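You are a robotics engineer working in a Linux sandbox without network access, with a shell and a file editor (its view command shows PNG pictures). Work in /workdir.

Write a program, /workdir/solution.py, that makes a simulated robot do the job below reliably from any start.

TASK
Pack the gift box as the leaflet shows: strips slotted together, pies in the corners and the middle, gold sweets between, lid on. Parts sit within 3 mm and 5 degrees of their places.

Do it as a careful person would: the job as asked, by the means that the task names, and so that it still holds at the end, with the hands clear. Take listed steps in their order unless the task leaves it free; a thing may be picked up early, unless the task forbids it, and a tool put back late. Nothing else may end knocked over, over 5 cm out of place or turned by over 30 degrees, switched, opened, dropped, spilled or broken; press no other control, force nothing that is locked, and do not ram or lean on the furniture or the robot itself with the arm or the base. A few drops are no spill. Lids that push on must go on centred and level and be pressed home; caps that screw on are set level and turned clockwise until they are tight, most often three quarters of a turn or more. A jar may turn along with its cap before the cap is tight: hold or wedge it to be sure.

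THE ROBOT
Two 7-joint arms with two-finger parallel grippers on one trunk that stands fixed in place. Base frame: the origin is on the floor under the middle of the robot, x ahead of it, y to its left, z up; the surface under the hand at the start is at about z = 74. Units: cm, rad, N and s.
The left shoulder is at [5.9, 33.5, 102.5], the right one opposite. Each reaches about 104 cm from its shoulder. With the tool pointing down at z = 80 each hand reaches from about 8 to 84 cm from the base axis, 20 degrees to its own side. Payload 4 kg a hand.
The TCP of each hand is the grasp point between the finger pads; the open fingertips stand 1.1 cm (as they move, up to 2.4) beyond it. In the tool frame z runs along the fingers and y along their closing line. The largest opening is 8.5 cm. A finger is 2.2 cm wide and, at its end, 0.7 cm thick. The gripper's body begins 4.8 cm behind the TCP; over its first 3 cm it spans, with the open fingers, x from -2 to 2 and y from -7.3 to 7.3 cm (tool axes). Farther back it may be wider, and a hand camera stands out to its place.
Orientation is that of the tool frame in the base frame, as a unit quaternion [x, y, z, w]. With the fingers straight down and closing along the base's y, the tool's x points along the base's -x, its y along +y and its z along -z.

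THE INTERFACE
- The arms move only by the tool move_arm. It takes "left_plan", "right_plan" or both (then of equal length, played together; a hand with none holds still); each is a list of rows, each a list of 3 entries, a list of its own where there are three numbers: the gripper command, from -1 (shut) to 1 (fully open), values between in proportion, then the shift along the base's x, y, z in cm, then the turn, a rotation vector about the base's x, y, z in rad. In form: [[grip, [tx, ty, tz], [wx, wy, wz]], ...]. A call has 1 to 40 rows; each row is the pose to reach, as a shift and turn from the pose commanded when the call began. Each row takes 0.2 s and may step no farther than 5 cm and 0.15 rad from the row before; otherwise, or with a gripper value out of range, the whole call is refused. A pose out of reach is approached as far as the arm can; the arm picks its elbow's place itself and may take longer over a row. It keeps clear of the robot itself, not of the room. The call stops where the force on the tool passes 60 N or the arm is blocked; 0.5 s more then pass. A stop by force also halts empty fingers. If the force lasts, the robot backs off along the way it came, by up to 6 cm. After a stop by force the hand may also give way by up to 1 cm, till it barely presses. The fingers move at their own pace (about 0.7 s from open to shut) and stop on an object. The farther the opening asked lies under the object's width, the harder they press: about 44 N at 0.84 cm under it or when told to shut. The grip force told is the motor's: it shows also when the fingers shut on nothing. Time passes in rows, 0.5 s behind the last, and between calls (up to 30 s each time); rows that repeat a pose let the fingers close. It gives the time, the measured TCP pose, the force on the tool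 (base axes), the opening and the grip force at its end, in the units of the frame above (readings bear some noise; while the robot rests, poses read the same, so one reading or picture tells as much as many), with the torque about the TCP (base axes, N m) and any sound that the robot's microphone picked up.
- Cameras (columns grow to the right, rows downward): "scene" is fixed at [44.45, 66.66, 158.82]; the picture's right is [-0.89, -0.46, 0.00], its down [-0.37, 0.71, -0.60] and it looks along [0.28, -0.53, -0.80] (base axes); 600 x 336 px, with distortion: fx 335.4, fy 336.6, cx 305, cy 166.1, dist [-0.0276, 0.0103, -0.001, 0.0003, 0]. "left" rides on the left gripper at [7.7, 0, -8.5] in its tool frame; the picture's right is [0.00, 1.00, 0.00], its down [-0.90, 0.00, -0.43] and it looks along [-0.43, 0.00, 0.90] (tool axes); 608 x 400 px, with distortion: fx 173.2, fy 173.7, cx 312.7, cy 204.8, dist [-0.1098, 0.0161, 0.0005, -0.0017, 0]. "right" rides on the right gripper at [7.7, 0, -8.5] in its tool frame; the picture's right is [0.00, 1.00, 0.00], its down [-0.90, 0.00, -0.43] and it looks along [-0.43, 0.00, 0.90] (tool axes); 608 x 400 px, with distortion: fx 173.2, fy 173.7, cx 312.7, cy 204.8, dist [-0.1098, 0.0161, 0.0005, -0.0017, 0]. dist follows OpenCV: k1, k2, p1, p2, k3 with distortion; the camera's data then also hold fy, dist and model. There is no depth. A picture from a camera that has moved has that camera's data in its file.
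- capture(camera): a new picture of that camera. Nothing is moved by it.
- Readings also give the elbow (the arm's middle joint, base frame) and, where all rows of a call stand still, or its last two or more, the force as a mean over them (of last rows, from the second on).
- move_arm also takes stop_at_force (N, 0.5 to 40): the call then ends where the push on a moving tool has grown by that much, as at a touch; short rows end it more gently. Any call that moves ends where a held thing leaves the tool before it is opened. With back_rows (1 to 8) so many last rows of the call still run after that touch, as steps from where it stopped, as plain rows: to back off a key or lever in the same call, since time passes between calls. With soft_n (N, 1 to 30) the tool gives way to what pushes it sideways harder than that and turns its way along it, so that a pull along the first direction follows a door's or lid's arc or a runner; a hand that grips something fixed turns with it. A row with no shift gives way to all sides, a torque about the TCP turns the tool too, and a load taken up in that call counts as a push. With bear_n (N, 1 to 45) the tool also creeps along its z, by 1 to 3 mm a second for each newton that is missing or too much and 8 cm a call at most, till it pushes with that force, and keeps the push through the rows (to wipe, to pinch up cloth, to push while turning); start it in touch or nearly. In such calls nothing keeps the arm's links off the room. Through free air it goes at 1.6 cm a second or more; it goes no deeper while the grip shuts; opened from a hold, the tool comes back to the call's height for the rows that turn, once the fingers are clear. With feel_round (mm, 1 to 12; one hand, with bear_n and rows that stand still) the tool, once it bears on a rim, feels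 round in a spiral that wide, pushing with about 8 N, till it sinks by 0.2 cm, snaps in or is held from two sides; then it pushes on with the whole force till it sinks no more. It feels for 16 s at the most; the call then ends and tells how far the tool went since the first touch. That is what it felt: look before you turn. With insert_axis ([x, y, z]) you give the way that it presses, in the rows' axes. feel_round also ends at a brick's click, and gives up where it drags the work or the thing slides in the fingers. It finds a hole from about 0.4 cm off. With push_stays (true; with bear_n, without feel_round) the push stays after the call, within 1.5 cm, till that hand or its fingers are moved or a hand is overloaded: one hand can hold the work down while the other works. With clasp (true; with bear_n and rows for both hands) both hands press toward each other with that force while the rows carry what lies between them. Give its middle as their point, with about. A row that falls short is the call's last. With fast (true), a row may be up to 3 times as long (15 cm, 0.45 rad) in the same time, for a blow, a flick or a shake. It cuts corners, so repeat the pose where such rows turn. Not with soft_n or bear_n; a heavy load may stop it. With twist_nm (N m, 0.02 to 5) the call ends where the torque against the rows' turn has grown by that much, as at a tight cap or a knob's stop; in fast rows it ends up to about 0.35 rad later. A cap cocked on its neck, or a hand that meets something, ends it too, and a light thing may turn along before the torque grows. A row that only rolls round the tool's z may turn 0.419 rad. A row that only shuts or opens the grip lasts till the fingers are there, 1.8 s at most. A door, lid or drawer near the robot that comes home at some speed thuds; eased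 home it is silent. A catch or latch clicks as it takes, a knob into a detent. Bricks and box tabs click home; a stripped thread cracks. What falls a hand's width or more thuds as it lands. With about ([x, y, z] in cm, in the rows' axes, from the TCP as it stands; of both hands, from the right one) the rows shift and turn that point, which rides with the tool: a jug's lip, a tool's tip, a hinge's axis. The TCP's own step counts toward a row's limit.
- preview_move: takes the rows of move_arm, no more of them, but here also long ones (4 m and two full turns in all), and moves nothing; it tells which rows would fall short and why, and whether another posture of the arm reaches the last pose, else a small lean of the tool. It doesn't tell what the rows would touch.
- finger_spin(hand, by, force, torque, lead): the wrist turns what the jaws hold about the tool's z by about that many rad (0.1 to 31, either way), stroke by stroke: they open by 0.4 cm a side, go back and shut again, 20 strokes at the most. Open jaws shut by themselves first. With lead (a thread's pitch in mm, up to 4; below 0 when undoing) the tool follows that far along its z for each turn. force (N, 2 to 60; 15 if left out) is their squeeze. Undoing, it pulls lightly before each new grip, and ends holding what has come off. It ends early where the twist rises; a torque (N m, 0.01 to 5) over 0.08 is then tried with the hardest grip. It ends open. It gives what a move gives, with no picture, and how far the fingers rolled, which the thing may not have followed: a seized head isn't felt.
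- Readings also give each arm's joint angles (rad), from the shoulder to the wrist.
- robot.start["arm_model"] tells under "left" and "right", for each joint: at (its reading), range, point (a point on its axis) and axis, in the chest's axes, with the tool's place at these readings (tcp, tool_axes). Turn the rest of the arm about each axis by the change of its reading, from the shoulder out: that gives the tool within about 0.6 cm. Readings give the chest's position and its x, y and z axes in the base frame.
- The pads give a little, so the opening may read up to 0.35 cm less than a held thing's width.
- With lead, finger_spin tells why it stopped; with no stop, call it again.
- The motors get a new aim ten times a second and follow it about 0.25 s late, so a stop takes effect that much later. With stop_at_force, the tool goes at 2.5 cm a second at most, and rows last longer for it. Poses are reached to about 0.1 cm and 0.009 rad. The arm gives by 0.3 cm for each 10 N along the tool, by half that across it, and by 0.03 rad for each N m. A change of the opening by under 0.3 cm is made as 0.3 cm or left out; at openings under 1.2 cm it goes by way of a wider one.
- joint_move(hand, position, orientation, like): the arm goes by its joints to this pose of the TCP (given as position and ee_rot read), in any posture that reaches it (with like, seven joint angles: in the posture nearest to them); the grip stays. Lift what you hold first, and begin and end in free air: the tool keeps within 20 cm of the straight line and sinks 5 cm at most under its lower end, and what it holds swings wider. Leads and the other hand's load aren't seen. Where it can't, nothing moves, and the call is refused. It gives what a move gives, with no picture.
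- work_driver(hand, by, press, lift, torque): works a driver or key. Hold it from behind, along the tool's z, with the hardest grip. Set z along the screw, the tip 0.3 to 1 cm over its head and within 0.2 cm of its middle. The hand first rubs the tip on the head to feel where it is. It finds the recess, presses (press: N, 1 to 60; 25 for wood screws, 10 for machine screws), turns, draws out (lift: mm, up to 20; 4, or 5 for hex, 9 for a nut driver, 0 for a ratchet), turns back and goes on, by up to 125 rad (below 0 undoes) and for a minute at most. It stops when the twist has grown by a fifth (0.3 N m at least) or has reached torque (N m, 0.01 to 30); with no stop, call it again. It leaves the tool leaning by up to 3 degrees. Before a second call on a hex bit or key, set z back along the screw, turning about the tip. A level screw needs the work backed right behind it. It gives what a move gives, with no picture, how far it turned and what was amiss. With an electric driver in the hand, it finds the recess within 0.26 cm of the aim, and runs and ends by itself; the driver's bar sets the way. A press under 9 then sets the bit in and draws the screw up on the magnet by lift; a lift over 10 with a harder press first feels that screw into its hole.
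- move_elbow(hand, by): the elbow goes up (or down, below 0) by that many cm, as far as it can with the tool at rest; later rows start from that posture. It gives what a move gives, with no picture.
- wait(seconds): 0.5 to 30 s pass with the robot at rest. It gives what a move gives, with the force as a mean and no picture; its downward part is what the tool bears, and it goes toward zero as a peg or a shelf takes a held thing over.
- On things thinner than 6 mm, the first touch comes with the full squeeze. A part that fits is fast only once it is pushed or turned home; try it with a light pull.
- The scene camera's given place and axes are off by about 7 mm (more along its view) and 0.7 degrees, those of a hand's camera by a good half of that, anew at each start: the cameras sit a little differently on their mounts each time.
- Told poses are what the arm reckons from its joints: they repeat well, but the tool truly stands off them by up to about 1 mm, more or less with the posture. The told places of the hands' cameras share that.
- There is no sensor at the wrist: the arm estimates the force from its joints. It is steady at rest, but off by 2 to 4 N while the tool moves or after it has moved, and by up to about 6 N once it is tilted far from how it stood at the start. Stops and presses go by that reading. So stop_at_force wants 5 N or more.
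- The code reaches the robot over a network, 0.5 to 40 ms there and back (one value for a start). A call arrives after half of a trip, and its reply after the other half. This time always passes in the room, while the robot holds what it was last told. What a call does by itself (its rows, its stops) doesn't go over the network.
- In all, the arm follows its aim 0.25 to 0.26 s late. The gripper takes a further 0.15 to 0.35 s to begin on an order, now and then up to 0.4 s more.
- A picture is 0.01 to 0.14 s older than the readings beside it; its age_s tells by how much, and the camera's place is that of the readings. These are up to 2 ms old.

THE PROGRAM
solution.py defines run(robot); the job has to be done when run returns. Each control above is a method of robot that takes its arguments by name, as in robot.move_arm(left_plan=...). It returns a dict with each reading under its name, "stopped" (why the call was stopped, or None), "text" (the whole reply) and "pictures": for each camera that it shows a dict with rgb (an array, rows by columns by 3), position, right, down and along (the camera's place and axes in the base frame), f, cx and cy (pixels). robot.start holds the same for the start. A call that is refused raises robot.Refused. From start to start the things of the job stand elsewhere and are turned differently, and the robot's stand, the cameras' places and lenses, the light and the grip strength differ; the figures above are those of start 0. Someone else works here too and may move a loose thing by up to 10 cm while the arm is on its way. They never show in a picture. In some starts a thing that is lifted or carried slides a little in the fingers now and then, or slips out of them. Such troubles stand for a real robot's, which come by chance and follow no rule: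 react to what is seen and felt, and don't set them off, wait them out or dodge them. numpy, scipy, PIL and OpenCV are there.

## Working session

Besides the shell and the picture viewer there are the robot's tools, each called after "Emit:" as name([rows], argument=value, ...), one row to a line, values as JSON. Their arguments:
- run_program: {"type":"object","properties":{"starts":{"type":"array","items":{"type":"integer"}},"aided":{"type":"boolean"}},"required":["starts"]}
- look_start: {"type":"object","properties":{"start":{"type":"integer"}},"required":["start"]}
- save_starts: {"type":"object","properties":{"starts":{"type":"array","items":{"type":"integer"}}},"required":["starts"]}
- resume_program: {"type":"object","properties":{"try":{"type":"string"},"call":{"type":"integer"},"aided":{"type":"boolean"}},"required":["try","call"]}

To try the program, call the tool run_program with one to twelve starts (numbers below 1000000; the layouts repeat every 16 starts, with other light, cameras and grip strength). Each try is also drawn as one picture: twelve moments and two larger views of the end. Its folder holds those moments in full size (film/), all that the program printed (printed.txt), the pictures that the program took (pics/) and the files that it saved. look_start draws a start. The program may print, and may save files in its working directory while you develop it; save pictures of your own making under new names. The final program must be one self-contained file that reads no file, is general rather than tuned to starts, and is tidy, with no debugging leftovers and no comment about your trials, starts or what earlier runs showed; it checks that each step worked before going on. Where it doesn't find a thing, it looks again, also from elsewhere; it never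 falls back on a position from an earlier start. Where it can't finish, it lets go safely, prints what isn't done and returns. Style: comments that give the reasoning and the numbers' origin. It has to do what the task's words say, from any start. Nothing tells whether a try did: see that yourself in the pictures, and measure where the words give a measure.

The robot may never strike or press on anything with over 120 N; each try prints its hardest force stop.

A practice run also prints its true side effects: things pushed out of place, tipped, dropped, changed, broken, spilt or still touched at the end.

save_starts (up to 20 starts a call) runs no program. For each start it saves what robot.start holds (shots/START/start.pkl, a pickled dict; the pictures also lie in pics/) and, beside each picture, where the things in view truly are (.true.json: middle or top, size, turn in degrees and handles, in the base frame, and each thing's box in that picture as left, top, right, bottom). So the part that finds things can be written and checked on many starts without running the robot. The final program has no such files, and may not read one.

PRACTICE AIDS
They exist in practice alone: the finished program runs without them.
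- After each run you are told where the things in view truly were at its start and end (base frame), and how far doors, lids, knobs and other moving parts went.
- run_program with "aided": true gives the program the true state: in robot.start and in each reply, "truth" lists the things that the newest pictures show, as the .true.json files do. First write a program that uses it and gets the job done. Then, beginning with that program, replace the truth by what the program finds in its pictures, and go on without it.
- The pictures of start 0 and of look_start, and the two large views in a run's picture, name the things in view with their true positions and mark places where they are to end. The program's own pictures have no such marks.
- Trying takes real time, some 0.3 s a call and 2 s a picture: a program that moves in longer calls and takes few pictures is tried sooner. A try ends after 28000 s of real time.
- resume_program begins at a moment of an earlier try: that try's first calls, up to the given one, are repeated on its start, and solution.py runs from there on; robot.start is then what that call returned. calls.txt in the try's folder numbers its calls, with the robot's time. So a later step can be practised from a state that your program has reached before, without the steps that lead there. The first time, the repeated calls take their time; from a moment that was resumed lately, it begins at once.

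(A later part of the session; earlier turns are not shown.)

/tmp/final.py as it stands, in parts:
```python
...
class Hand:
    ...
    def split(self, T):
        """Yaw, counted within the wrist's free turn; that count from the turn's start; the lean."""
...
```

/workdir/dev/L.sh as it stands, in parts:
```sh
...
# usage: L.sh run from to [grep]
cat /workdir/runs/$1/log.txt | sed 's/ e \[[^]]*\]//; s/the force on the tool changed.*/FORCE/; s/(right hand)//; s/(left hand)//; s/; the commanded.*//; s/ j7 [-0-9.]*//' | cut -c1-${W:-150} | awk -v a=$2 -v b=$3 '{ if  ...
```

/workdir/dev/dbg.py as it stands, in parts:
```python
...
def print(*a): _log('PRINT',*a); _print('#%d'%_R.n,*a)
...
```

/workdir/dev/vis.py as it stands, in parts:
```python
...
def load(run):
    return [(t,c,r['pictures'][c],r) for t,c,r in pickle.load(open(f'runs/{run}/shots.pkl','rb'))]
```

Emit:
run_program(starts=[25,28,17,18,20,22,24,26], aided=true)

```text
start 25: the program ran to its end; ended at 266 s after 194 calls; force stops 0; side effects: none; picture: runs/024_start25/film.png
truly, at the start (base frame, cm): wooden gift box middle [59.1, 19.6, 76.1], turned -96.0 degrees; slotted card strip middle [45.5, 41.1, 75.7], turned -67.0 degrees; slotted card strip middle [48.8, 42.5, 75.7], turned -67.0 degrees; slotted card strip middle [52.1, 43.9, 75.7], turned -67.0 degrees; slotted card strip middle [55.4, 45.4, 75.7], turned -67.0 degrees; little pie middle [41.6, -10.9, 76.2], turned -48.0 degrees; foil wrapped sweet middle [56.6, -16.9, 76.1], turned -11.0 degrees; little pie middle [46.4, -16.3, 76.2], turned 26.0 degrees; foil wrapped sweet middle [52.4, -1.3, 76.1], turned 63.0 degrees; little pie middle [51.2, -21.7, 76.2], turned 100.0 degrees; foil wrapped sweet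 middle [57.2, -6.7, 76.1], turned 137.0 degrees; little pie middle [47.0, -6.1, 76.2], turned 174.0 degrees; foil wrapped sweet middle [61.9, -12.1, 76.1], turned -149.0 degrees; little pie middle [51.8, -11.5, 76.2], turned -112.0 degrees; gift box lid middle [71.5, 45.0, 75.5], turned -96.0 degrees; slate board middle [51.8, -11.5, 74.4], turned -48.0 degrees
truly, at the end (base frame, cm): wooden gift box middle [42.3, 16.3, 76.1], turned -95.0 degrees; slotted card strip middle [45.2, 16.0, 75.6], turned -96.0 degrees; slotted card strip middle [39.6, 16.5, 75.6], turned -95.0 degrees; slotted card strip middle [42.1, 13.5, 75.6], turned 174.0 degrees; slotted card strip middle [42.6, 19.0, 75.6], turned 175.0 degrees; little pie middle [48.5, 21.4, 75.9], turned -24.0 degrees; foil wrapped sweet middle [56.6, -16.9, 76.1], turned -11.0 degrees; little pie middle [47.4, 10.3, 75.9], turned -26.0 degrees; foil wrapped sweet middle [52.4, -1.3, 76.1], turned 63.0 degrees; little pie middle [51.2, -21.6, 76.2], turned 100.0 degrees; foil wrapped sweet middle [57.2, -6.7, 76.1], turned 137.0 degrees; little pie middle [47.0, -6.1, 76.2], turned 174.0 degrees; foil wrapped sweet middle [61.9, -12.1, 76.1], turned -149.0 degrees; little pie middle [51.8, -11.5, 76.2], turned -112.0 degrees; gift box lid middle [71.5, 45.0, 75.5], turned -96.0 degrees; slate board middle [51.8, -11.5, 74.4], turned -48.0 degrees
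#111 a pie: the right arm was stopped: stopped in row 4 (right hand): the arm was blocked; the commanded pose is now the measured one
#178 a pie: the right arm was stopped: stopped in row 1 (right hand): the held thing left the tool; the commanded pose is now the measured one
#181 a pie: the right arm fell short
#183 a pie: the right arm fell short
#185 a pie: the right arm fell short
#186 a pie: the right arm fell short
#187 a pie: the right arm fell short
#187 not done: gave up on a pie
calls 194 real 466

start 28: the program ran to its end; ended at 485 s after 381 calls; force stops 0; side effects: none; picture: runs/024_start28/film.png
truly, at the start (base frame, cm): wooden gift box middle [76.6, 13.0, 76.1], turned -87.0 degrees; slotted card strip middle [52.7, 34.2, 75.7], turned -78.0 degrees; slotted card strip middle [56.2, 35.0, 75.7], turned -78.0 degrees; slotted card strip middle [59.7, 35.7, 75.7], turned -78.0 degrees; slotted card strip middle [63.2, 36.5, 75.7], turned -78.0 degrees; little pie middle [56.0, -6.1, 76.2], turned -98.0 degrees; foil wrapped sweet middle [61.1, -21.3, 76.1], turned -61.0 degrees; little pie middle [55.0, -13.2, 76.2], turned -24.0 degrees; foil wrapped sweet middle [70.2, -8.1, 76.1], turned 13.0 degrees; little pie middle [54.0, -20.3, 76.2], turned 50.0 degrees; foil wrapped sweet middle [69.2, -15.2, 76.1], turned 87.0 degrees; little pie middle [63.1, -7.1, 76.2], turned 124.0 degrees; foil wrapped sweet middle [68.2, -22.4, 76.1], turned 161.0 degrees; little pie middle [62.1, -14.2, 76.2], turned -162.0 degrees; gift box lid middle [82.7, 42.3, 75.5], turned -119.0 degrees; slate board middle [62.1, -14.2, 74.4], turned -98.0 degrees
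truly, at the end (base frame, cm): wooden gift box middle [49.9, 10.7, 76.1], turned -87.0 degrees; gift box lid middle [49.8, 10.6, 79.1], turned 93.0 degrees; strip rest middle [58.0, 35.4, 74.7], turned -78.0 degrees; slate board middle [62.1, -14.2, 74.4], turned -98.0 degrees
#250 a sweet: the fingers met something beside the sweet
#319 a sweet: the sweet met something over its cell
calls 381 real 824

start 17: the program ran to its end; ended at 439 s after 362 calls; force stops 0; side effects: none; picture: runs/024_start17/film.png
truly, at the start (base frame, cm): wooden gift box middle [59.3, -2.4, 76.1], turned -93.0 degrees; slotted card strip middle [50.3, 20.2, 75.7], turned -99.0 degrees; slotted card strip middle [53.8, 19.6, 75.7], turned -99.0 degrees; slotted card strip middle [57.4, 19.1, 75.7], turned -99.0 degrees; slotted card strip middle [61.0, 18.5, 75.7], turned -99.0 degrees; little pie middle [53.3, -24.4, 76.2], turned -84.0 degrees; foil wrapped sweet middle [61.9, -38.0, 76.1], turned -47.0 degrees; little pie middle [54.0, -31.6, 76.2], turned -10.0 degrees; foil wrapped sweet middle [67.6, -23.0, 76.1], turned 27.0 degrees; little pie middle [54.7, -38.7, 76.2], turned 64.0 degrees; foil wrapped sweet middle [68.3, -30.1, 76.1], turned 101.0 degrees; little pie middle [60.5, -23.7, 76.2], turned 138.0 degrees; foil wrapped sweet middle [69.1, -37.3, 76.1], turned 175.0 degrees; little pie middle [61.2, -30.9, 76.2], turned -148.0 degrees; gift box lid middle [78.0, 23.9, 75.5], turned -120.0 degrees; slate board middle [61.2, -30.9, 74.4], turned -84.0 degrees
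truly, at the end (base frame, cm): wooden gift box middle [59.3, -2.4, 76.1], turned -93.0 degrees; gift box lid middle [59.3, -2.4, 79.1], turned 87.0 degrees; strip rest middle [55.6, 19.3, 74.7], turned -98.0 degrees; slate board middle [61.2, -30.9, 74.4], turned -84.0 degrees
#282 a sweet: the right arm was stopped: stopped in row 4 (right hand): the held thing left the tool; the commanded pose is now the measured one
calls 362 real 720

start 18: the program ran to its end; ended at 538 s after 442 calls; force stops 0; side effects: none; picture: runs/024_start18/film.png
truly, at the start (base frame, cm): wooden gift box middle [58.6, 1.3, 76.1], turned -113.0 degrees; slotted card strip middle [49.3, 31.5, 75.7], turned -119.0 degrees; slotted card strip middle [52.4, 29.8, 75.7], turned -119.0 degrees; slotted card strip middle [55.6, 28.0, 75.7], turned -119.0 degrees; slotted card strip middle [58.7, 26.3, 75.7], turned -119.0 degrees; little pie middle [56.1, -18.3, 76.2], turned -86.0 degrees; foil wrapped sweet middle [64.3, -32.2, 76.1], turned -49.0 degrees; little pie middle [56.6, -25.5, 76.2], turned -12.0 degrees; foil wrapped sweet middle [70.4, -17.3, 76.1], turned 25.0 degrees; little pie middle [57.1, -32.7, 76.2], turned 62.0 degrees; foil wrapped sweet middle [70.9, -24.5, 76.1], turned 99.0 degrees; little pie middle [63.3, -17.8, 76.2], turned 136.0 degrees; foil wrapped sweet middle [71.5, -31.7, 76.1], turned 173.0 degrees; little pie middle [63.8, -25.0, 76.2], turned -150.0 degrees; gift box lid middle [80.0, 30.0, 75.5], turned 72.0 degrees; strip rest middle [54.0, 28.9, 74.7], turned -119.0 degrees
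truly, at the end (base frame, cm): wooden gift box middle [56.3, 1.3, 76.1], turned -112.0 degrees; gift box lid middle [56.4, 1.3, 79.1], turned -22.0 degrees; strip rest middle [53.8, 29.0, 74.7], turned -117.0 degrees; slate board middle [63.8, -25.0, 74.4], turned -86.0 degrees
#98 a strip: the left arm was stopped: stopped in row 3 (left hand): the held thing left the tool; the commanded pose is now the measured one
#165 a pie: the fingers missed the pie
#360 a sweet: the right arm was stopped: stopped in row 4 (right hand): the held thing left the tool; the commanded pose is now the measured one
calls 442 real 880

start 20: the program ran to its end; ended at 487 s after 386 calls; force stops 0; side effects: none; picture: runs/024_start20/film.png
truly, at the start (base frame, cm): wooden gift box middle [69.4, 7.6, 76.1], turned -108.0 degrees; slotted card strip middle [59.4, 30.2, 75.7], turned -75.0 degrees; slotted card strip middle [62.8, 31.1, 75.7], turned -75.0 degrees; slotted card strip middle [66.3, 32.1, 75.7], turned -75.0 degrees; slotted card strip middle [69.8, 33.0, 75.7], turned -75.0 degrees; little pie middle [55.2, -16.5, 76.2], turned -77.0 degrees; foil wrapped sweet middle [65.6, -28.8, 76.1], turned -40.0 degrees; little pie middle [56.9, -23.5, 76.2], turned -3.0 degrees; foil wrapped sweet middle [69.2, -13.2, 76.1], turned 34.0 degrees; little pie middle [58.6, -30.5, 76.2], turned 71.0 degrees; foil wrapped sweet middle [70.9, -20.2, 76.1], turned 108.0 degrees; little pie middle [62.2, -14.8, 76.2], turned 145.0 degrees; foil wrapped sweet middle [72.6, -27.2, 76.1], turned -178.0 degrees; little pie middle [63.9, -21.8, 76.2], turned -141.0 degrees; gift box lid middle [93.7, 33.5, 75.5], turned 165.0 degrees; slate board middle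 [63.9, -21.8, 74.4], turned -77.0 degrees
truly, at the end (base frame, cm): wooden gift box middle [52.7, 5.7, 76.1], turned -108.0 degrees; gift box lid middle [52.7, 5.7, 79.1], turned 72.0 degrees; strip rest middle [64.6, 31.6, 74.7], turned -75.0 degrees; slate board middle [63.9, -21.8, 74.4], turned -77.0 degrees
#257 a sweet: the right arm was stopped: stopped in row 7 (right hand): the held thing left the tool; the commanded pose is now the measured one
calls 386 real 832

start 22: the program ran to its end; ended at 289 s after 189 calls; force stops 0; side effects: none; picture: runs/024_start22/film.png
truly, at the start (base frame, cm): wooden gift box middle [66.0, 16.2, 76.1], turned -91.0 degrees; slotted card strip middle [50.2, 33.9, 75.7], turned -71.0 degrees; slotted card strip middle [53.7, 35.1, 75.7], turned -71.0 degrees; slotted card strip middle [57.1, 36.2, 75.7], turned -71.0 degrees; slotted card strip middle [60.5, 37.4, 75.7], turned -71.0 degrees; little pie middle [60.6, -3.8, 76.2], turned -90.0 degrees; foil wrapped sweet middle [67.7, -18.2, 76.1], turned -53.0 degrees; little pie middle [60.5, -11.0, 76.2], turned -16.0 degrees; foil wrapped sweet middle [75.0, -3.9, 76.1], turned 21.0 degrees; little pie middle [60.5, -18.2, 76.2], turned 58.0 degrees; foil wrapped sweet middle [74.9, -11.1, 76.1], turned 95.0 degrees; little pie middle [67.8, -3.8, 76.2], turned 132.0 degrees; foil wrapped sweet middle [74.9, -18.3, 76.1], turned 169.0 degrees; little pie middle [67.7, -11.0, 76.2], turned -154.0 degrees; gift box lid middle [77.4, 43.4, 75.5], turned -116.0 degrees; strip rest middle [55.4, 35.7, 74.7], turned -71.0 degrees
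truly, at the end (base frame, cm): wooden gift box middle [47.7, 11.3, 76.1], turned -91.0 degrees; slotted card strip middle [50.5, 11.3, 75.6], turned -91.0 degrees; slotted card strip middle [44.8, 11.4, 75.6], turned -91.0 degrees; slotted card strip middle [57.0, 36.2, 75.7], turned -71.0 degrees; slotted card strip middle [60.5, 37.4, 75.7], turned -71.0 degrees; little pie middle [60.6, -3.8, 76.2], turned -90.0 degrees; foil wrapped sweet middle [67.7, -18.2, 76.1], turned -53.0 degrees; little pie middle [60.5, -11.0, 76.2], turned -16.0 degrees; foil wrapped sweet middle [75.0, -3.9, 76.1], turned 21.0 degrees; little pie middle [60.5, -18.2, 76.2], turned 58.0 degrees; foil wrapped sweet middle [74.9, -11.1, 76.1], turned 95.0 degrees; little pie middle [67.8, -3.8, 76.2], turned 132.0 degrees; foil wrapped sweet middle [74.9, -18.3, 76.1], turned 169.0 degrees; little pie middle [67.7, -11.0, 76.2], turned -154.0 degrees; gift box lid middle [77.4, 43.4, 75.5], turned -116.0 degrees; strip rest middle [55.3, 35.7, 74.7], turned -71.0 degrees
#91 a strip: the strip does not go into its grooves
#114 a strip: the strip does not go into its grooves
#137 a strip: the strip does not go into its grooves
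#160 a strip: the strip does not go into its grooves
#171 a strip: the left arm was stopped: stopped in row 3 (left hand): the held thing left the tool; the commanded pose is now the measured one
#186 a strip: a strip with its slots up is not to be seen
#187 not done: gave up on a strip
calls 189 real 566

start 24: the program ran to its end; ended at 251 s after 198 calls; force stops 0; side effects: none; picture: runs/024_start24/film.png
truly, at the start (base frame, cm): wooden gift box middle [57.3, 5.0, 76.1], turned -97.0 degrees; slotted card strip middle [46.8, 29.4, 75.7], turned -80.0 degrees; slotted card strip middle [50.4, 30.0, 75.7], turned -80.0 degrees; slotted card strip middle [53.9, 30.7, 75.7], turned -80.0 degrees; slotted card strip middle [57.4, 31.3, 75.7], turned -80.0 degrees; little pie middle [50.0, -21.8, 76.2], turned -62.0 degrees; foil wrapped sweet middle [63.2, -31.0, 76.1], turned -25.0 degrees; little pie middle [53.4, -28.1, 76.2], turned 12.0 degrees; foil wrapped sweet middle [62.7, -14.9, 76.1], turned 49.0 degrees; little pie middle [56.9, -34.5, 76.2], turned 86.0 degrees; foil wrapped sweet middle [66.1, -21.3, 76.1], turned 123.0 degrees; little pie middle [56.3, -18.4, 76.2], turned 160.0 degrees; foil wrapped sweet middle [69.5, -27.6, 76.1], turned -163.0 degrees; little pie middle [59.8, -24.7, 76.2], turned -126.0 degrees; gift box lid middle [80.1, 29.9, 75.5], turned -90.0 degrees; slate board middle [59.8, -24.7, 74.4], turned -62.0 degrees
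truly, at the end (base frame, cm): wooden gift box middle [54.1, 5.0, 76.1], turned -98.0 degrees; slotted card strip middle [56.9, 4.6, 75.6], turned -98.0 degrees; slotted card strip middle [50.4, 30.0, 75.7], turned -79.0 degrees; slotted card strip middle [53.9, 30.7, 75.7], turned -79.0 degrees; slotted card strip middle [57.5, 31.4, 75.7], turned -79.0 degrees; little pie middle [50.0, -21.8, 76.2], turned -62.0 degrees; foil wrapped sweet middle [63.2, -31.0, 76.1], turned -25.0 degrees; little pie middle [53.4, -28.1, 76.2], turned 12.0 degrees; foil wrapped sweet middle [62.7, -14.9, 76.1], turned 49.0 degrees; little pie middle [56.9, -34.5, 76.2], turned 86.0 degrees; little pie middle [56.3, -18.4, 76.2], turned 160.0 degrees; foil wrapped sweet middle [69.5, -27.6, 76.1], turned -163.0 degrees; little pie middle [59.8, -24.7, 76.2], turned -126.0 degrees; gift box lid middle [80.1, 29.9, 75.5], turned -90.0 degrees; strip rest middle [52.1, 30.4, 74.7], turned -79.0 degrees; slate board middle [59.8, -24.7, 74.4], turned -62.0 degrees
#65 a strip: the strip is not in the fingers as it was
#98 a strip: the strip does not go into its grooves
#121 a strip: the strip does not go into its grooves
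#144 a strip: the strip does not go into its grooves
#167 a strip: the strip does not go into its grooves
#190 a strip: the strip does not go into its grooves
#191 not done: gave up on a strip
calls 198 real 485

start 26: the program ran to its end; ended at 519 s after 408 calls; force stops 0; side effects: none; picture: runs/024_start26/film.png
truly, at the start (base frame, cm): wooden gift box middle [69.6, 2.3, 76.1], turned -106.0 degrees; slotted card strip middle [56.5, 24.3, 75.7], turned -85.0 degrees; slotted card strip middle [60.1, 24.6, 75.7], turned -85.0 degrees; slotted card strip middle [63.7, 24.9, 75.7], turned -85.0 degrees; slotted card strip middle [67.2, 25.2, 75.7], turned -85.0 degrees; little pie middle [51.3, -20.2, 76.2], turned -69.0 degrees; foil wrapped sweet middle [63.2, -31.1, 76.1], turned -32.0 degrees; little pie middle [53.9, -27.0, 76.2], turned 5.0 degrees; foil wrapped sweet middle [64.8, -15.1, 76.1], turned 42.0 degrees; little pie middle [56.4, -33.7, 76.2], turned 79.0 degrees; foil wrapped sweet middle [67.3, -21.8, 76.1], turned 116.0 degrees; little pie middle [58.1, -17.7, 76.2], turned 153.0 degrees; foil wrapped sweet middle [69.9, -28.6, 76.1], turned -170.0 degrees; little pie middle [60.6, -24.4, 76.2], turned -133.0 degrees; gift box lid middle [87.8, 39.5, 75.5], turned 101.0 degrees; slate board middle [60.6, -24.4, 74.4], turned -69.0 degrees
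truly, at the end (base frame, cm): wooden gift box middle [56.0, 2.7, 76.1], turned -105.0 degrees; slotted card strip middle [58.7, 2.0, 75.6], turned -105.0 degrees; slotted card strip middle [53.3, 3.4, 75.6], turned -105.0 degrees; slotted card strip middle [55.3, -0.1, 75.6], turned 165.0 degrees; slotted card strip middle [56.7, 5.4, 75.6], turned 165.0 degrees; little pie middle [62.9, 6.6, 75.9], turned 93.0 degrees; foil wrapped sweet middle [61.5, 1.2, 75.8], turned 104.0 degrees; little pie middle [60.0, -4.2, 75.9], turned 88.0 degrees; little pie middle [51.8, 9.5, 75.9], turned -175.0 degrees; foil wrapped sweet middle [57.4, 8.1, 75.8], turned 153.0 degrees; little pie middle [56.1, 2.7, 75.9], turned -50.0 degrees; gift box lid middle [87.8, 39.5, 75.6], turned 102.0 degrees; strip rest middle [61.9, 24.8, 74.7], turned -86.0 degrees; slate board middle [60.6, -24.4, 74.4], turned -69.0 degrees; blue tin middle [70.8, 76.5, 76.5], turned -96.0 degrees; packing leaflet middle [97.6, -3.5, 87.3], turned -98.0 degrees
#288 a sweet: the right arm was stopped: stopped in row 4 (right hand): the held thing left the tool; the commanded pose is now the measured one
#381 the lid: the box is not to be seen
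#385 the lid: the box is not to be seen
#389 the lid: the box is not to be seen
#393 the lid: the box is not to be seen
#397 the lid: the box is not to be seen
#401 the lid: the box is not to be seen
#401 not done: gave up on the lid
calls 408 real 868
```

```bash
cd /workdir && L(){ cat runs/$1/log.txt | sed 's/the force on the tool changed.*/FORCE/; s/(right hand)//; s/(left hand)//; s/; the commanded.*//' | cut -c1-190 | awk -v a=$2 -v b=$3 '{ if (match($0,/^ +#[0-9]+/)) n=substr($1,2)+0; if (n>=a && n<=b) print }' | grep -v -E 'capture|wait|seek'; }; L 024_start25 107 114; echo; L 024_start25 170 183; python3 - <<'EOF'
import pickle
rec=pickle.load(open('/workdir/runs/024_start25/rec.pkl','rb'))
for i in (109,110,111,177,178,179,180,181):
    o=rec[i][2]
    if 'right_position' in o: print(i,o['right_position'],o['right_joint angles'],o['left_position'],o['left_elbow'])
print(rec[181][2]['text'][:600])
EOF
```

```text
   #107 t160 l 1 [0.,0.,0.] -> [42.71,19.03,77.73] w1.60/1.60 g0.0 F [-0.3,-0.7,0.3] j7 2.11 e [35, 37, 133] 
   #108 t162 l 4 [0.,0.,6.] -> [42.69,19.04,83.76] w1.60/1.60 g0.1 F [0.4,-0.3,-0.5] j7 2.22 e [31, 39, 136] 
>> fetch_box #108
   #109 t163 l 3 [0.,0.,4.2] -> [42.67,19.04,87.93] w1.60/1.60 g0.0 F [-0.5,-0.5,-0.3] j7 2.29 e [28, 40, 138] 
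   #110 t165 l 5 [-2.69,10.96,10.01] -> [40.04,29.97,98.05] w1.60/1.60 g0.1 F [1.,-0.1,1.3] j7 2.43 e [14, 41, 143] 
>> pick_treat #110
   #111 t167 r 7 [5.71,19.59,-10.] -> [41.3,-25.35,95.7] w8.50/8.51 g0.0 F [-0.6,-1.,0.7] j7 2.35 e [18, -40, 142] stopped in row 4 : the arm was blocked
PRINT a pie: the right arm was stopped: stopped in row 4 : the arm was blocked
   #112 t167 r 1 [0.,0.,0.] -> [41.3,-25.35,95.71] w8.50/8.51 g0.1 F [-0.3,-1.2,0.8] j7 2.35 e [18, -40, 142] 
>> pick_treat #112
   #113 t170 r 6 [4.41,14.95,-7.73] -> [45.66,-10.51,88.05] w8.50/8.51 g0.1 F [-0.9,-0.5,0.7] j7 2.17 e [32, -34, 135] 

  FIT pick_treat pie n58 s0.97 [51.19,-21.68,74.77] step [0.,0.01,0.,0.,0.,0.,0.14] TRUE-est [0.01,-0.02,0.08] tilt 0 
   #171 t235 r 1 [0.,-0.,-0.8] -> [51.76,-21.87,80.36] w4.90/4.87 g0.1 F [-0.3,-1.5,0.6] j7 2.11 e [35, -38, 132] 
   #172 t237 r 6 [-0.,-0.,-2.21] -> [51.77,-21.84,78.14] w4.90/4.87 g0.1 F [-1.9,0.,1.] j7 2.08 e [36, -38, 131] 
   #173 t239 r 1 [0.,0.,0.] -> [51.77,-21.85,78.14] w3.68/3.64 g0.0 F [-1.7,0.3,1.] j7 2.08 e [36, -38, 131] 
  INHAND little pie [0.59,-0.02,1.94] tilt 0 turn 100.0
  FIT held_treat pie n32 s0.70 [51.23,-21.68,74.77] step [0.04,0.,0.,0.,0.,0.,0.05] TRUE-est [-0.03,-0.02,0.08] tilt 0 
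>> place_treat #177
   #178 t243 r 4 [0.,0.,5.34] -> [51.73,-21.8,79.] w3.68/3.67 g0.3 F [-0.6,0.,0.3] j7 2.09 e [36, -38, 132] stopped in row 1 : the held thing left the tool
PRINT a pie: the right arm was stopped: stopped in row 1 : the held thing left the tool
   #180 t245 r 4 [0.,0.,4.47] -> [51.72,-21.8,83.45] w3.68/3.67 g1.0 F [-1.1,-1.1,-0.2] j7 2.14 e [34, -39, 134] 
>> place_treat #180
   #181 t249 r 17 [-14.15,43.72,0.01] -> [38.47,19.14,83.49] w3.68/3.67 g0.2 F [-1.2,-1.2,0.6] j7 1.04 e [30, -9, 127] 
PRINT a pie: the right arm fell short
>> place_treat #182
   #183 t251 r 2 [-0.89,2.78,-0.02] -> [38.47,19.11,83.48] w3.68/3.67 g0.3 F [-1.1,-1.3,0.7] j7 1.04 e [30, -9, 127] 
PRINT a pie: the right arm fell short
109 [39.98, -30.01, 97.96] [-0.698, 0.283, -0.965, 1.892, 0.255, 1.101, 2.438] [42.67, 19.04, 87.93] [28.2, 39.69, 137.61]
110 [39.98, -30.0, 97.96] [-0.696, 0.283, -0.965, 1.892, 0.255, 1.101, 2.438] [40.04, 29.97, 98.05] [14.11, 41.4, 142.9]
111 [41.3, -25.35, 95.7] [-0.471, 0.356, -0.89, 1.883, 0.319, 1.052, 2.349] [40.03, 30.01, 97.99] [14.2, 41.49, 142.91]
178 [51.73, -21.8, 79.0] [-0.152, 0.815, -0.623, 1.74, 0.634, 0.796, 2.093] [40.03, 30.01, 97.99] [14.2, 41.49, 142.91]
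179 [51.73, -21.81, 78.99] [-0.152, 0.815, -0.623, 1.74, 0.634, 0.796, 2.093] [40.03, 30.0, 97.99] [14.2, 41.49, 142.91]
180 [51.72, -21.8, 83.45] [-0.187, 0.745, -0.679, 1.707, 0.574, 0.897, 2.138] [40.03, 30.0, 97.99] [14.2, 41.49, 142.91]
181 [38.47, 19.14, 83.49] [0.801, 0.963, -0.475, 1.107, 0.417, 1.161, 1.042] [40.03, 30.01, 97.99] [14.2, 41.49, 142.91]
time: 248.9
left_position: [40.03, 30.01, 97.99]
left_ee_rot: [-0.165, 0.986, -0.003, -0.001]
left_wrist_force: [1.3, 0.3, 1.1]
left_wrist_torque: [0.03, 0.0, -0.16]
left_grip_width: 1.6
left_grasp_force: 0.1
left_joint angles: [-0.728, 0.297, -1.009, 1.89, 0.272, 1.105, 2.424]
left_elbow: [14.2, 41.49, 142.91]
right_position: [38.47, 19.14, 83.49]
right_ee_rot: [0.407, 0.914, 0.001, -0.001]
right_wrist_force: [-1.2, -1.2, 0.6]
right_wrist_torque: [0.16, -0.16, 0.05]
right_grip_width: 3.67
right_grasp_force: 0.2
right_joint angles: [0.801, 0.963, -0.475, 1.107, 0.417, 1.161, 1.042]
right_elbow
```

View /workdir/runs/024_start25/film/10_221s.png

```text
The path /workdir/runs/024_start25/film/10_221s.png does not exist. Please provide a valid path.
```

```bash
cd /workdir && cat > dev/L.sh <<'EOF'
#!/bin/bash
# usage: L.sh run from to [grep]
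cat /workdir/runs/$1/log.txt | sed 's/ e \[[^]]*\]//; s/the force on the tool changed.*/FORCE/; s/(right hand)//; s/(left hand)//; s/; the commanded.*//; s/ j7 [-0-9.]*//; s/the held thing left the tool/LEFT/; s/stopped in row/@/; s/,0\.,0\.,0\.,/,,/; s/TRUE-est/E/' | cut -c1-${W:-150} | awk -v a=$2 -v b=$3 '{ if (match($0,/^ +#[0-9]+/)) n=substr($1,2)+0; if (n>=a && n<=b) print }' | grep -v -E '>> seek|capture$|capture (left|right)|wait$' | grep -E "${4:-.}"
EOF
cat > dev/tr.py <<'EOF'
# usage: tr.py run name from to : truth of things called name in that range of calls (only changes)
import sys,pickle
rec=pickle.load(open(f'/workdir/runs/{sys.argv[1]}/rec.pkl','rb')); last={}
for i,(n,k,o) in enumerate(rec):
    if i>int(sys.argv[4]): break
    new=[]
    for t in o.get('truth') or []:
        if sys.argv[2] in t['name']:
            key=(t['name'],tuple(t['centre']),t['yaw'],t['tilt'])
            if not any(a[0]==key[0] and max(abs(x-y) for x,y in zip(a[1],key[1]))<.15 and abs(a[3]-key[3])<2 for a in last): new.append(key)
            last[key]=1
    if new and i>=int(sys.argv[3]): print(i,n,[(a[0].split()[-1],)+a[1:] for a in new])
EOF
dev/L.sh 024_start22 56 92; python3 dev/tr.py 024_start22 strip 50 190; dev/L.sh 024_start22 160 175
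```

```text
  INHAND slotted card strip [-0.03,0.03,2.12] tilt 0 turn -91.0
  FIT place_strip card n46 s0.94 [50.69,11.29,79.7] step [0.01,0.04,,-0.29,-0.19] E [0.01,0.01,0.2] tilt 0 
   #57 t90 l 1 [0.02,0.01,0.01] -> [50.71,11.27,82.06] w0.00/0.29 g29.3 F [0.6,-0.2,2.3] 
   #58 t94 l 18 [-0.,-0.,-4.4] -> [50.75,11.27,77.74] w0.00/0.29 g29.8 F [-1.,-0.3,5.1] 
   #59 t95 l 1 [0.,0.,0.] -> [50.74,11.27,77.63] w1.60/1.61 g0.1 F [0.1,-0.5,2.3] 
   #60 t97 l 4 [0.,0.,6.] -> [50.76,11.26,83.71] w1.60/1.61 g0.2 F [-0.6,-1.3,0.7] 
>> pick_strip #60
   #61 t99 l 8 [4.03,25.37,3.03] -> [54.76,36.7,86.68] w8.50/8.52 g0.0 F [0.9,1.3,2.2] 
   #63 t101 l 3 [-1.1,-1.52,-6.35] -> [53.65,35.1,80.38] w2.20/2.21 g0.1 F [-0.7,-0.8,1.] 
  FIT pick_strip card n94 s0.90 [53.64,35.09,75.54] step [-0.04,0.04,,0.03,0.04] E [0.06,0.01,0.16] tilt 0 
   #65 t102 l 1 [-0.02,-0.04,-0.51] -> [53.61,35.06,79.83] w2.20/2.21 g0.2 F [-0.3,-1.8,2.1] 
   #66 t103 l 5 [-0.,-0.,-2.] -> [53.65,35.11,77.87] w2.20/2.21 g0.2 F [0.4,-1.9,1.6] 
   #67 t104 l 1 [0.,0.,0.] -> [53.64,35.12,77.84] w0.00/0.29 g29.9 F [0.,-2.5,1.2] 
   #68 t106 l 3 [0.,0.,1.5] -> [53.6,35.14,79.39] w0.00/0.29 g30.4 F [-3.4,-0.1,1.3] 
>> place_strip #68
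   #69 t107 l 3 [0.,0.,3.99] -> [53.58,35.11,83.35] w0.00/0.29 g30.1 F [0.9,1.4,1.6] 
   #70 t109 l 10 [-8.54,-23.65,-0.] -> [45.06,11.41,83.35] w0.00/0.29 g29.6 F [-0.6,0.7,1.3] 
   #71 t110 l 2 [0.,0.01,-1.3] -> [45.05,11.48,82.04] w0.00/0.29 g30.1 F [0.3,-0.8,1.7] 
  INHAND slotted card strip [0.08,0.04,2.44] tilt 0 turn -91.0
  FIT place_strip card n48 s0.96 [45.02,11.43,79.74] step [-0.03,0.03,,-0.38,-0.23] E [-0.02,-0.03,-0.14] tilt 0 
   #73 t111 l 1 [0.03,-0.01,0.] -> [45.06,11.47,82.06] w0.00/0.29 g29.8 F [0.4,-1.,2.1] 
   #74 t115 l 18 [-0.,-0.,-4.4] -> [45.18,11.47,78.05] w0.00/0.29 g29.5 F [1.,-0.3,2.3] @ 18 : FORCE
   #75 t117 l 5 [0.01,-0.01,3.99] -> [45.14,11.41,82.03] w0.00/0.29 g30.3 F [0.3,0.5,1.1] 
  INHAND slotted card strip [0.01,0.03,2.43] tilt 0 turn -91.0
  FIT place_strip card n50 s1.00 [45.11,11.37,79.73] step [0.02,,0.,0.06,-0.23] E [-0.01,0.03,-0.13] tilt 0 
   #77 t118 l 1 [0.02,-0.01,0.] -> [45.14,11.45,82.03] w0.00/0.29 g29.3 F [0.3,0.5,1.] 
   #78 t122 l 18 [-0.,-0.,-4.4] -> [45.16,11.46,78.06] w0.00/0.29 g29.7 F [1.3,0.5,2.7] @ 18 : FORCE
   #79 t123 l 5 [-0.,-0.,3.98] -> [45.18,11.42,82.12] w0.00/0.29 g29.8 F [-1.,0.,-0.3] 
  INHAND slotted card strip [0.02,-0.02,2.42] tilt 0 turn -91.0
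  FIT place_strip card n48 s0.94 [45.16,11.37,79.82] step [-0.01,-0.01,,-0.03,-0.22] E [0.04,0.03,-0.12] tilt 0 
   #81 t124 l 1 [-0.01,0.02,-0.02] -> [45.16,11.44,82.05] w0.00/0.29 g30.3 F [-1.1,-0.1,-0.4] 
   #82 t128 l 18 [-0.,-0.,-4.4] -> [45.15,11.45,78.02] w0.00/0.29 g29.5 F [0.2,-2.2,1.7] @ 18 : FORCE
   #83 t130 l 6 [-0.01,0.,4.02] -> [45.13,11.46,82.06] w0.00/0.29 g29.4 F [0.2,-0.8,1.7] 
  INHAND slotted card strip [0.06,0.03,2.46] tilt 0 turn -91.0
  FIT place_strip card n49 s0.98 [45.09,11.39,79.76] step [-0.02,0.02,,0.05,-0.22] E [0.01,0.01,-0.16] tilt 0 
   #85 t131 l 1 [0.,-0.,-0.] -> [45.13,11.46,82.07] w0.00/0.29 g29.8 F [0.3,-0.8,1.7] 
   #86 t135 l 18 [-0.,-0.,-4.41] -> [45.12,11.46,78.03] w0.00/0.29 g30.1 F [-1.,0.3,-0.3] @ 18 : FORCE
   #87 t137 l 6 [0.,-0.,4.01] -> [45.11,11.47,82.02] w0.00/0.29 g29.8 F [-0.3,0.3,0.3] 
  INHAND slotted card strip [0.07,0.01,2.42] tilt 0 turn -91.0
  FIT place_strip card n49 s0.96 [45.09,11.41,79.72] step [0.01,-0.02,,-0.11,-0.19] E [0.01,-0.01,-0.12] tilt 0 
   #89 t138 l 1 [-0.01,-0.,0.01] -> [45.11,11.47,82.02] w0.00/0.29 g29.8 F [-0.2,0.3,0.3] 
   #90 t142 l 18 [-0.,-0.,-4.39] -> [45.13,11.46,78.05] w0.00/0.29 g29.8 F [-0.6,-0.6,1.7] @ 18 : FORCE
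   #91 t144 l 5 [0.,-0.,3.99] -> [45.13,11.44,82.08] w0.00/0.29 g30.0 F [-0.3,0.6,1.3] 
PRINT a strip: the strip does not go into its grooves
   #92 t144 l 2 [0.,0.,1.29] -> [45.11,11.42,83.3] w0.00/0.29 g29.6 F [1.8,0.6,-0.9] 
>> place_strip #92
52 move_arm [('strip', (50.3, 33.9, 77.3), -71.0, 0)]
53 move_arm [('strip', (50.3, 33.9, 81.2), -71.0, 0)]
54 move_arm [('strip', (50.7, 11.3, 81.2), -91.0, 0)]
55 move_arm [('strip', (50.7, 11.3, 79.9), -91.0, 0)]
58 move_arm [('strip', (50.7, 11.3, 75.6), -91.0, 0)]
68 move_arm [('strip', (53.6, 35.1, 77.3), -71.0, 0)]
69 move_arm [('strip', (53.6, 35.0, 81.2), -71.0, 0)]
70 move_arm [('strip', (45.0, 11.3, 80.9), -92.0, 0)]
71 move_arm [('strip', (45.0, 11.4, 79.6), -91.0, 0)]
74 move_arm [('strip', (45.1, 11.4, 75.6), -91.0, 0)]
   #160 t253 l 6 [-0.,0.01,4.03] -> [44.9,11.5,82.09] w0.00/0.29 g29.4 F [-1.2,-1.6,2.] 
PRINT a strip: the strip does not go into its grooves
   #161 t254 l 2 [0.,0.,1.29] -> [44.92,11.49,83.39] w0.00/0.29 g29.9 F [0.6,-1.,2.5] 
>> place_strip #161
   #162 t255 l 1 [-0.01,-0.01,-0.01] -> [44.82,11.48,83.33] w0.00/0.29 g30.0 F [-0.7,-0.4,1.6] 
   #163 t256 l 2 [0.02,-0.,-1.3] -> [44.89,11.42,82.06] w0.00/0.29 g29.8 F [-1.7,0.9,2.4] 
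  INHAND slotted card strip [0.02,-0.01,2.46] tilt 0 turn -91.0
  FIT place_strip card n49 s0.98 [44.86,11.38,79.76] step [0.01,,0.,-0.07,-0.21] E [0.04,0.02,-0.16] tilt 0 
   #165 t256 l 1 [-0.02,-0.,-0.] -> [44.9,11.43,82.08] w0.00/0.29 g29.8 F [-1.8,0.9,2.4] 
   #166 t261 l 18 [-0.,-0.,-4.41] -> [44.93,11.47,78.02] w0.00/0.29 g29.7 F [-1.5,-0.2,3.4] @ 18 : FORCE
   #167 t262 l 6 [-0.01,0.01,4.02] -> [44.87,11.48,82.04] w0.00/0.29 g29.9 F [-0.7,-1.,1.2] 
  INHAND slotted card strip [0.08,-0.03,2.44] tilt 0 turn -91.0
  FIT place_strip card n48 s0.94 [44.87,11.44,79.74] step [-0.,-0.03,,0.01,-0.19] E [0.03,-0.04,-0.14] tilt 0 
   #169 t263 l 1 [0.02,0.02,0.] -> [44.87,11.48,82.01] w0.00/0.29 g30.3 F [-0.8,-1.,1.2] 
   #170 t266 l 18 [-0.,-0.,-4.39] -> [44.89,11.5,79.08] w0.00/0.00 g25.2 F [1.3,-2.3,0.2] @ 14 : LEFT
   #171 t267 l 4 [0.,-0.02,2.96] -> [44.9,11.44,80.7] w0.00/0.00 g27.3 F [-0.5,-1.6,0.4] @ 3 : LEFT
PRINT a strip: the left arm was stopped: @ 3 : LEFT
```

```bash
cd /workdir && dev/L.sh 024_start24 56 84; python3 dev/tr.py 024_start24 strip 50 190; echo; dev/L.sh 024_start18 92 112;  python3 dev/tr.py 024_start18 strip 90 130
```

```text
   #56 t87 l 2 [0.,0.,-1.33] -> [57.07,4.81,82.11] w0.00/0.28 g33.0 F [0.3,0.1,-0.4] 
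  INHAND slotted card strip [0.11,-0.05,2.21] tilt 0 turn -97.0
  FIT place_strip card n41 s0.93 [57.06,4.79,79.84] step [-0.02,-0.,,0.36,-0.17] E [0.04,-0.09,0.06] tilt 0 
   #58 t88 l 1 [-0.04,0.,0.01] -> [56.96,4.77,82.14] w0.00/0.28 g33.0 F [-0.4,0.3,-0.9] 
   #59 t89 l 18 [-0.,-0.,-4.4] -> [57.01,4.75,80.62] w0.00/0.00 g30.6 F [0.5,0.8,1.] @ 7 : LEFT
   #60 t90 l 3 [-0.01,0.03,1.53] -> [56.97,4.76,82.14] w0.00/0.00 g30.1 F [-0.8,0.6,-1.2] 
  INHAND slotted card strip [0.12,-0.15,6.54] tilt 0 turn -97.0
  FIT place_strip card n39 s0.83 [57.03,4.85,79.87] step [0.13,-0.05,,-0.13,-0.28] E [0.07,-0.25,-4.27] tilt 0 
PRINT a strip: the strip is not in the fingers as it was
   #66 t96 l 1 [0.,0.,0.] -> [56.96,4.76,82.12] w0.40/0.40 g0.0 F [-0.8,0.6,-1.2] 
   #67 t97 l 2 [0.,0.,1.33] -> [57.,4.76,83.51] w0.40/0.40 g0.1 F [-0.2,-0.7,-0.6] 
>> pick_strip #67
   #68 t99 l 8 [-5.69,26.7,3.21] -> [51.29,31.52,86.71] w8.50/8.52 g0.1 F [0.5,-0.8,-0.1] 
   #70 t101 l 3 [-0.96,-1.38,-6.22] -> [50.34,30.08,80.46] w2.20/2.24 g0.1 F [-0.3,1.1,-0.8] 
  FIT pick_strip card n94 s0.90 [50.33,30.08,75.68] step [-0.02,0.02,,0.02,0.11] E [0.07,-0.08,0.02] tilt 0 
   #72 t102 l 1 [-0.01,-0.01,-0.49] -> [50.27,30.02,79.97] w2.20/2.24 g0.0 F [0.,-0.4,0.1] 
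   #73 t103 l 5 [-0.,-0.,-2.] -> [50.35,30.04,78.] w2.20/2.24 g0.1 F [-0.7,0.6,-0.5] 
   #74 t105 l 1 [0.,0.,0.] -> [50.34,30.04,77.99] w0.00/0.28 g31.9 F [-0.6,0.6,-0.4] 
   #75 t106 l 3 [0.,0.,1.5] -> [50.35,30.06,79.51] w0.00/0.28 g32.6 F [-0.1,-0.7,-1.6] 
>> place_strip #75
   #76 t107 l 3 [0.,0.,3.99] -> [50.34,30.08,83.51] w0.00/0.28 g32.8 F [-1.4,-0.5,-0.8] 
   #77 t110 l 10 [6.66,-25.34,-0.01] -> [57.,4.76,83.54] w0.00/0.28 g32.6 F [-1.1,0.1,-0.8] 
   #78 t111 l 2 [-0.,-0.01,-1.31] -> [56.98,4.76,82.22] w0.00/0.28 g32.4 F [-0.4,0.1,-0.5] 
  INHAND slotted card strip [0.06,-0.02,2.22] tilt 0 turn -97.0
  FIT place_strip card n38 s0.86 [56.98,4.79,79.91] step [-0.01,,0.,0.37,-0.1] E [0.02,-0.09,0.09] tilt 0 
   #80 t113 l 1 [0.01,-0.03,-0.01] -> [56.98,4.75,82.17] w0.00/0.28 g32.4 F [-1.3,0.2,0.1] 
   #81 t116 l 18 [-0.,-0.,-4.39] -> [57.05,4.69,80.05] w0.00/0.28 g32.6 F [-0.4,-0.7,0.5] @ 12 : FORCE
   #82 t117 l 4 [0.,-0.01,2.14] -> [56.99,4.73,82.13] w0.00/0.28 g32.8 F [-0.2,0.6,0.2] 
  INHAND slotted card strip [0.02,-0.11,2.23] tilt 0 turn -97.0
  FIT place_strip card n39 s0.87 [57.02,4.78,79.82] step [0.03,-0.02,,0.16,-0.1] E [0.08,-0.08,0.08] tilt 0 
   #84 t118 l 1 [0.01,-0.02,0.02] -> [57.01,4.72,82.22] w0.00/0.28 g32.6 F [0.4,0.1,-0.4] 
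53 move_arm [('strip', (46.9, 29.4, 77.2), -79.0, 0)]
54 move_arm [('strip', (46.8, 29.4, 81.3), -79.0, 0)]
55 move_arm [('strip', (57.0, 4.6, 81.3), -97.0, 0)]
56 move_arm [('strip', (57.1, 4.7, 79.9), -97.0, 0)]
59 move_arm [('strip', (57.1, 4.6, 75.6), -97.0, 0)]
75 move_arm [('strip', (50.4, 30.1, 77.2), -78.0, 0)]
76 move_arm [('strip', (50.4, 30.1, 81.2), -78.0, 0)]
81 move_arm [('strip', (57.1, 4.7, 77.8), -97.0, 0)]
86 move_arm [('strip', (57.1, 4.7, 79.6), -97.0, 0)]
99 move_arm [('strip', (57.2, 4.6, 81.0), -97.0, 0)]

   #92 t140 l 3 [0.7,-2.64,-6.18] -> [55.5,28.07,80.49] w2.20/2.20 g0.0 F [-0.2,0.4,1.] 
  FIT pick_strip card n82 s0.79 [55.49,28.09,75.72] step [-0.04,0.05,,-0.17,0.17] E [0.01,0.01,-0.02] tilt 180 
   #94 t140 l 1 [-0.05,-0.,-0.49] -> [55.55,28.07,80.01] w2.20/2.20 g0.0 F [-0.3,-0.1,0.4] 
   #95 t142 l 5 [-0.,-0.,-2.] -> [55.48,28.07,78.02] w2.20/2.20 g0.0 F [1.2,-2.1,-1.7] 
   #96 t143 l 1 [0.,0.,0.] -> [55.46,28.08,78.01] w0.00/0.28 g26.7 F [1.2,-2.1,-1.8] 
   #97 t144 l 3 [0.,0.,1.5] -> [55.54,28.14,79.58] w0.00/0.28 g27.0 F [0.2,-0.2,1.1] 
>> place_strip #97
   #98 t145 l 3 [0.,0.,3.99] -> [55.52,28.09,83.48] w0.00/0.00 g25.6 F [-0.3,-1.1,0.4] @ 3 : LEFT
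PRINT a strip: the left arm was stopped: @ 3 : LEFT
   #103 t151 l 1 [0.,0.,0.] -> [55.53,28.08,83.47] w0.40/0.40 g0.2 F [-0.2,-1.1,0.3] 
   #104 t152 l 1 [0.,0.,0.04] -> [55.53,28.08,83.47] w0.40/0.40 g0.0 F [-0.2,-1.1,0.3] 
>> pick_strip #104
   #105 t153 l 3 [-0.66,2.64,3.19] -> [54.86,30.74,86.77] w8.50/8.53 g0.2 F [-1.3,-1.3,1.2] 
   #107 t155 l 3 [0.6,-2.59,-6.2] -> [55.43,28.18,80.51] w2.20/2.25 g0.1 F [0.,0.1,-0.5] 
  FIT pick_strip card n72 s0.69 [55.41,28.12,75.72] step [-0.05,0.03,,-0.14,0.08] E [-0.01,-0.02,-0.02] tilt 180 
   #109 t156 l 1 [-0.04,-0.03,-0.5] -> [55.37,28.09,80.] w2.20/2.25 g0.1 F [-0.6,-2.1,0.9] 
   #110 t158 l 5 [-0.,-0.,-1.99] -> [55.42,28.13,78.03] w2.20/2.25 g0.0 F [1.1,-1.1,1.2] 
   #111 t159 l 1 [0.,0.,0.] -> [55.42,28.13,78.03] w0.00/0.28 g26.8 F [1.3,-1.2,1.2] 
   #112 t160 l 3 [0.,0.,1.5] -> [55.39,28.15,79.54] w0.00/0.28 g26.6 F [-0.1,-3.2,0.2] 
>> place_strip #112
97 move_arm [('strip', (55.6, 28.2, 77.3), -118.0, 180)]
112 move_arm [('strip', (55.4, 28.1, 77.2), -118.0, 180)]
113 move_arm [('strip', (55.4, 28.1, 81.3), -118.0, 180)]
114 move_arm [('strip', (55.2, -1.4, 81.1), 159.0, 180)]
115 move_arm [('strip', (55.2, -1.3, 79.9), 159.0, 180)]
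118 move_arm [('strip', (55.2, -1.4, 75.6), 158.0, 180)]
128 move_arm [('strip', (58.6, 26.4, 77.3), -117.0, 180)]
129 move_arm [('strip', (58.7, 26.5, 81.3), -117.0, 180)]
130 move_arm [('strip', (57.2, 3.9, 81.2), -21.0, 180)]
```

```bash
cd /workdir && F='s/ F \[[^]]*\]//'; for a in "17 272 284" "18 352 362" "20 249 259" "26 280 290"; do set -- $a; echo "== $1"; dev/L.sh 024_start$1 $2 $3 | sed "$F" | grep -v '>>'; python3 dev/tr.py 024_start$1 sweet $2 $(($3+12)); done
```

```text
== 17
   #272 t334 r 3 [-3.05,-2.51,-6.] -> [67.63,-23.05,82.03] w4.90/4.88 g0.0 
   #273 t335 r 2 [0.01,0.01,-1.49] -> [67.62,-23.01,80.5] w4.90/4.88 g0.1 
  FIT pick_treat sweet n52 s0.87 [67.7,-23.,74.8] step [0.05,-0.,,0.,0.12] E [-0.1,0.,-0.] tilt 0 
   #275 t335 r 1 [0.05,0.02,-0.8] -> [67.7,-22.98,79.66] w4.90/4.88 g0.1 
   #276 t337 r 6 [-0.,-0.,-2.19] -> [67.68,-22.95,77.52] w4.90/4.88 g0.0 
   #277 t338 r 1 [0.,0.,0.] -> [67.69,-22.94,77.53] w3.30/3.52 g5.7 
  INHAND foil wrapped sweet [0.11,0.,1.43] tilt 0 turn 27.0
  FIT held_treat sweet n32 s0.53 [67.52,-22.99,74.8] step [-0.15,0.06,,0.,0.15] E [0.08,-0.01,-0.] tilt 0 
   #282 t343 r 4 [0.,0.,5.98] -> [67.68,-23.,83.59] w3.30/3.28 g0.1 @ 4 : LEFT
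PRINT a sweet: the right arm was stopped: @ 4 : LEFT
282 move_arm [('sweet', (67.5, -22.7, 76.1), 26.0, 0)]
== 18
  FIT pick_treat sweet n51 s0.85 [70.93,-24.44,74.82] step [-0.03,0.01,,0.,0.13] E [-0.03,-0.06,-0.02] tilt 0 
   #353 t436 r 1 [-0.01,0.02,-0.8] -> [70.95,-24.45,79.75] w4.90/4.92 g0.0 
   #354 t438 r 6 [-0.,-0.,-2.2] -> [70.92,-24.42,77.47] w4.90/4.92 g0.1 
   #355 t439 r 1 [0.,0.,0.] -> [70.92,-24.44,77.47] w3.29/3.48 g3.5 
  INHAND foil wrapped sweet [-0.01,-0.08,1.37] tilt 0 turn 99.0
  FIT held_treat sweet n46 s0.77 [70.9,-24.46,74.82] step [-0.02,-0.04,,0.,0.17] E [-0.,-0.04,-0.02] tilt 0 
   #360 t443 r 4 [0.,0.,5.98] -> [70.94,-24.38,83.5] w3.29/3.33 g0.2 @ 4 : LEFT
PRINT a sweet: the right arm was stopped: @ 4 : LEFT
360 move_arm [('sweet', (70.7, -25.2, 76.1), 97.0, 0)]
== 20
   #249 t320 r 1 [0.05,-0.02,-0.81] -> [65.59,-28.84,79.72] w4.90/4.89 g0.1 
   #250 t322 r 6 [-0.,-0.,-2.2] -> [65.67,-28.87,77.51] w4.90/4.89 g0.1 
   #251 t323 r 1 [0.,0.,0.] -> [65.66,-28.87,77.51] w3.31/3.48 g5.9 
  INHAND foil wrapped sweet [0.09,0.04,1.41] tilt 0 turn -40.0
  FIT held_treat sweet n37 s0.62 [65.58,-28.8,74.81] step [-0.1,0.03,,0.,0.28] E [0.02,-0.,-0.01] tilt 0 
   #256 t328 r 4 [0.,0.,5.98] -> [65.63,-28.86,83.48] w3.31/3.48 g6.2 
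   #257 t330 r 13 [-7.48,32.94,0.01] -> [61.99,-12.81,83.5] w3.31/3.28 g0.0 @ 7 : LEFT
PRINT a sweet: the right arm was stopped: @ 7 : LEFT
256 move_arm [('sweet', (65.5, -28.8, 82.1), -40.0, 0)]
257 move_arm [('sweet', (65.4, -17.2, 76.1), -55.0, 0)]
== 26
  FIT pick_treat sweet n47 s0.78 [64.82,-15.08,74.73] step [0.03,0.05,,0.,0.11] E [-0.02,-0.02,0.07] tilt 0 
   #281 t368 r 1 [-0.01,0.06,-0.8] -> [64.84,-15.04,79.6] w4.90/4.88 g0.0 
   #282 t370 r 6 [-0.,-0.,-2.19] -> [64.81,-15.05,77.46] w4.90/4.88 g0.1 
   #283 t371 r 1 [0.,0.,0.] -> [64.81,-15.05,77.45] w3.22/3.48 g6.4 
  INHAND foil wrapped sweet [0.04,-0.02,1.35] tilt 0 turn 42.0
  FIT held_treat sweet n44 s0.73 [64.76,-15.16,74.73] step [-0.1,-0.03,,0.,0.3] E [0.04,0.06,0.07] tilt 0 
   #288 t376 r 4 [0.,0.,5.98] -> [64.82,-15.18,83.39] w3.22/3.20 g0.1 @ 4 : LEFT
PRINT a sweet: the right arm was stopped: @ 4 : LEFT
288 move_arm [('sweet', (65.1, -15.5, 76.1), 39.0, 0)]
```

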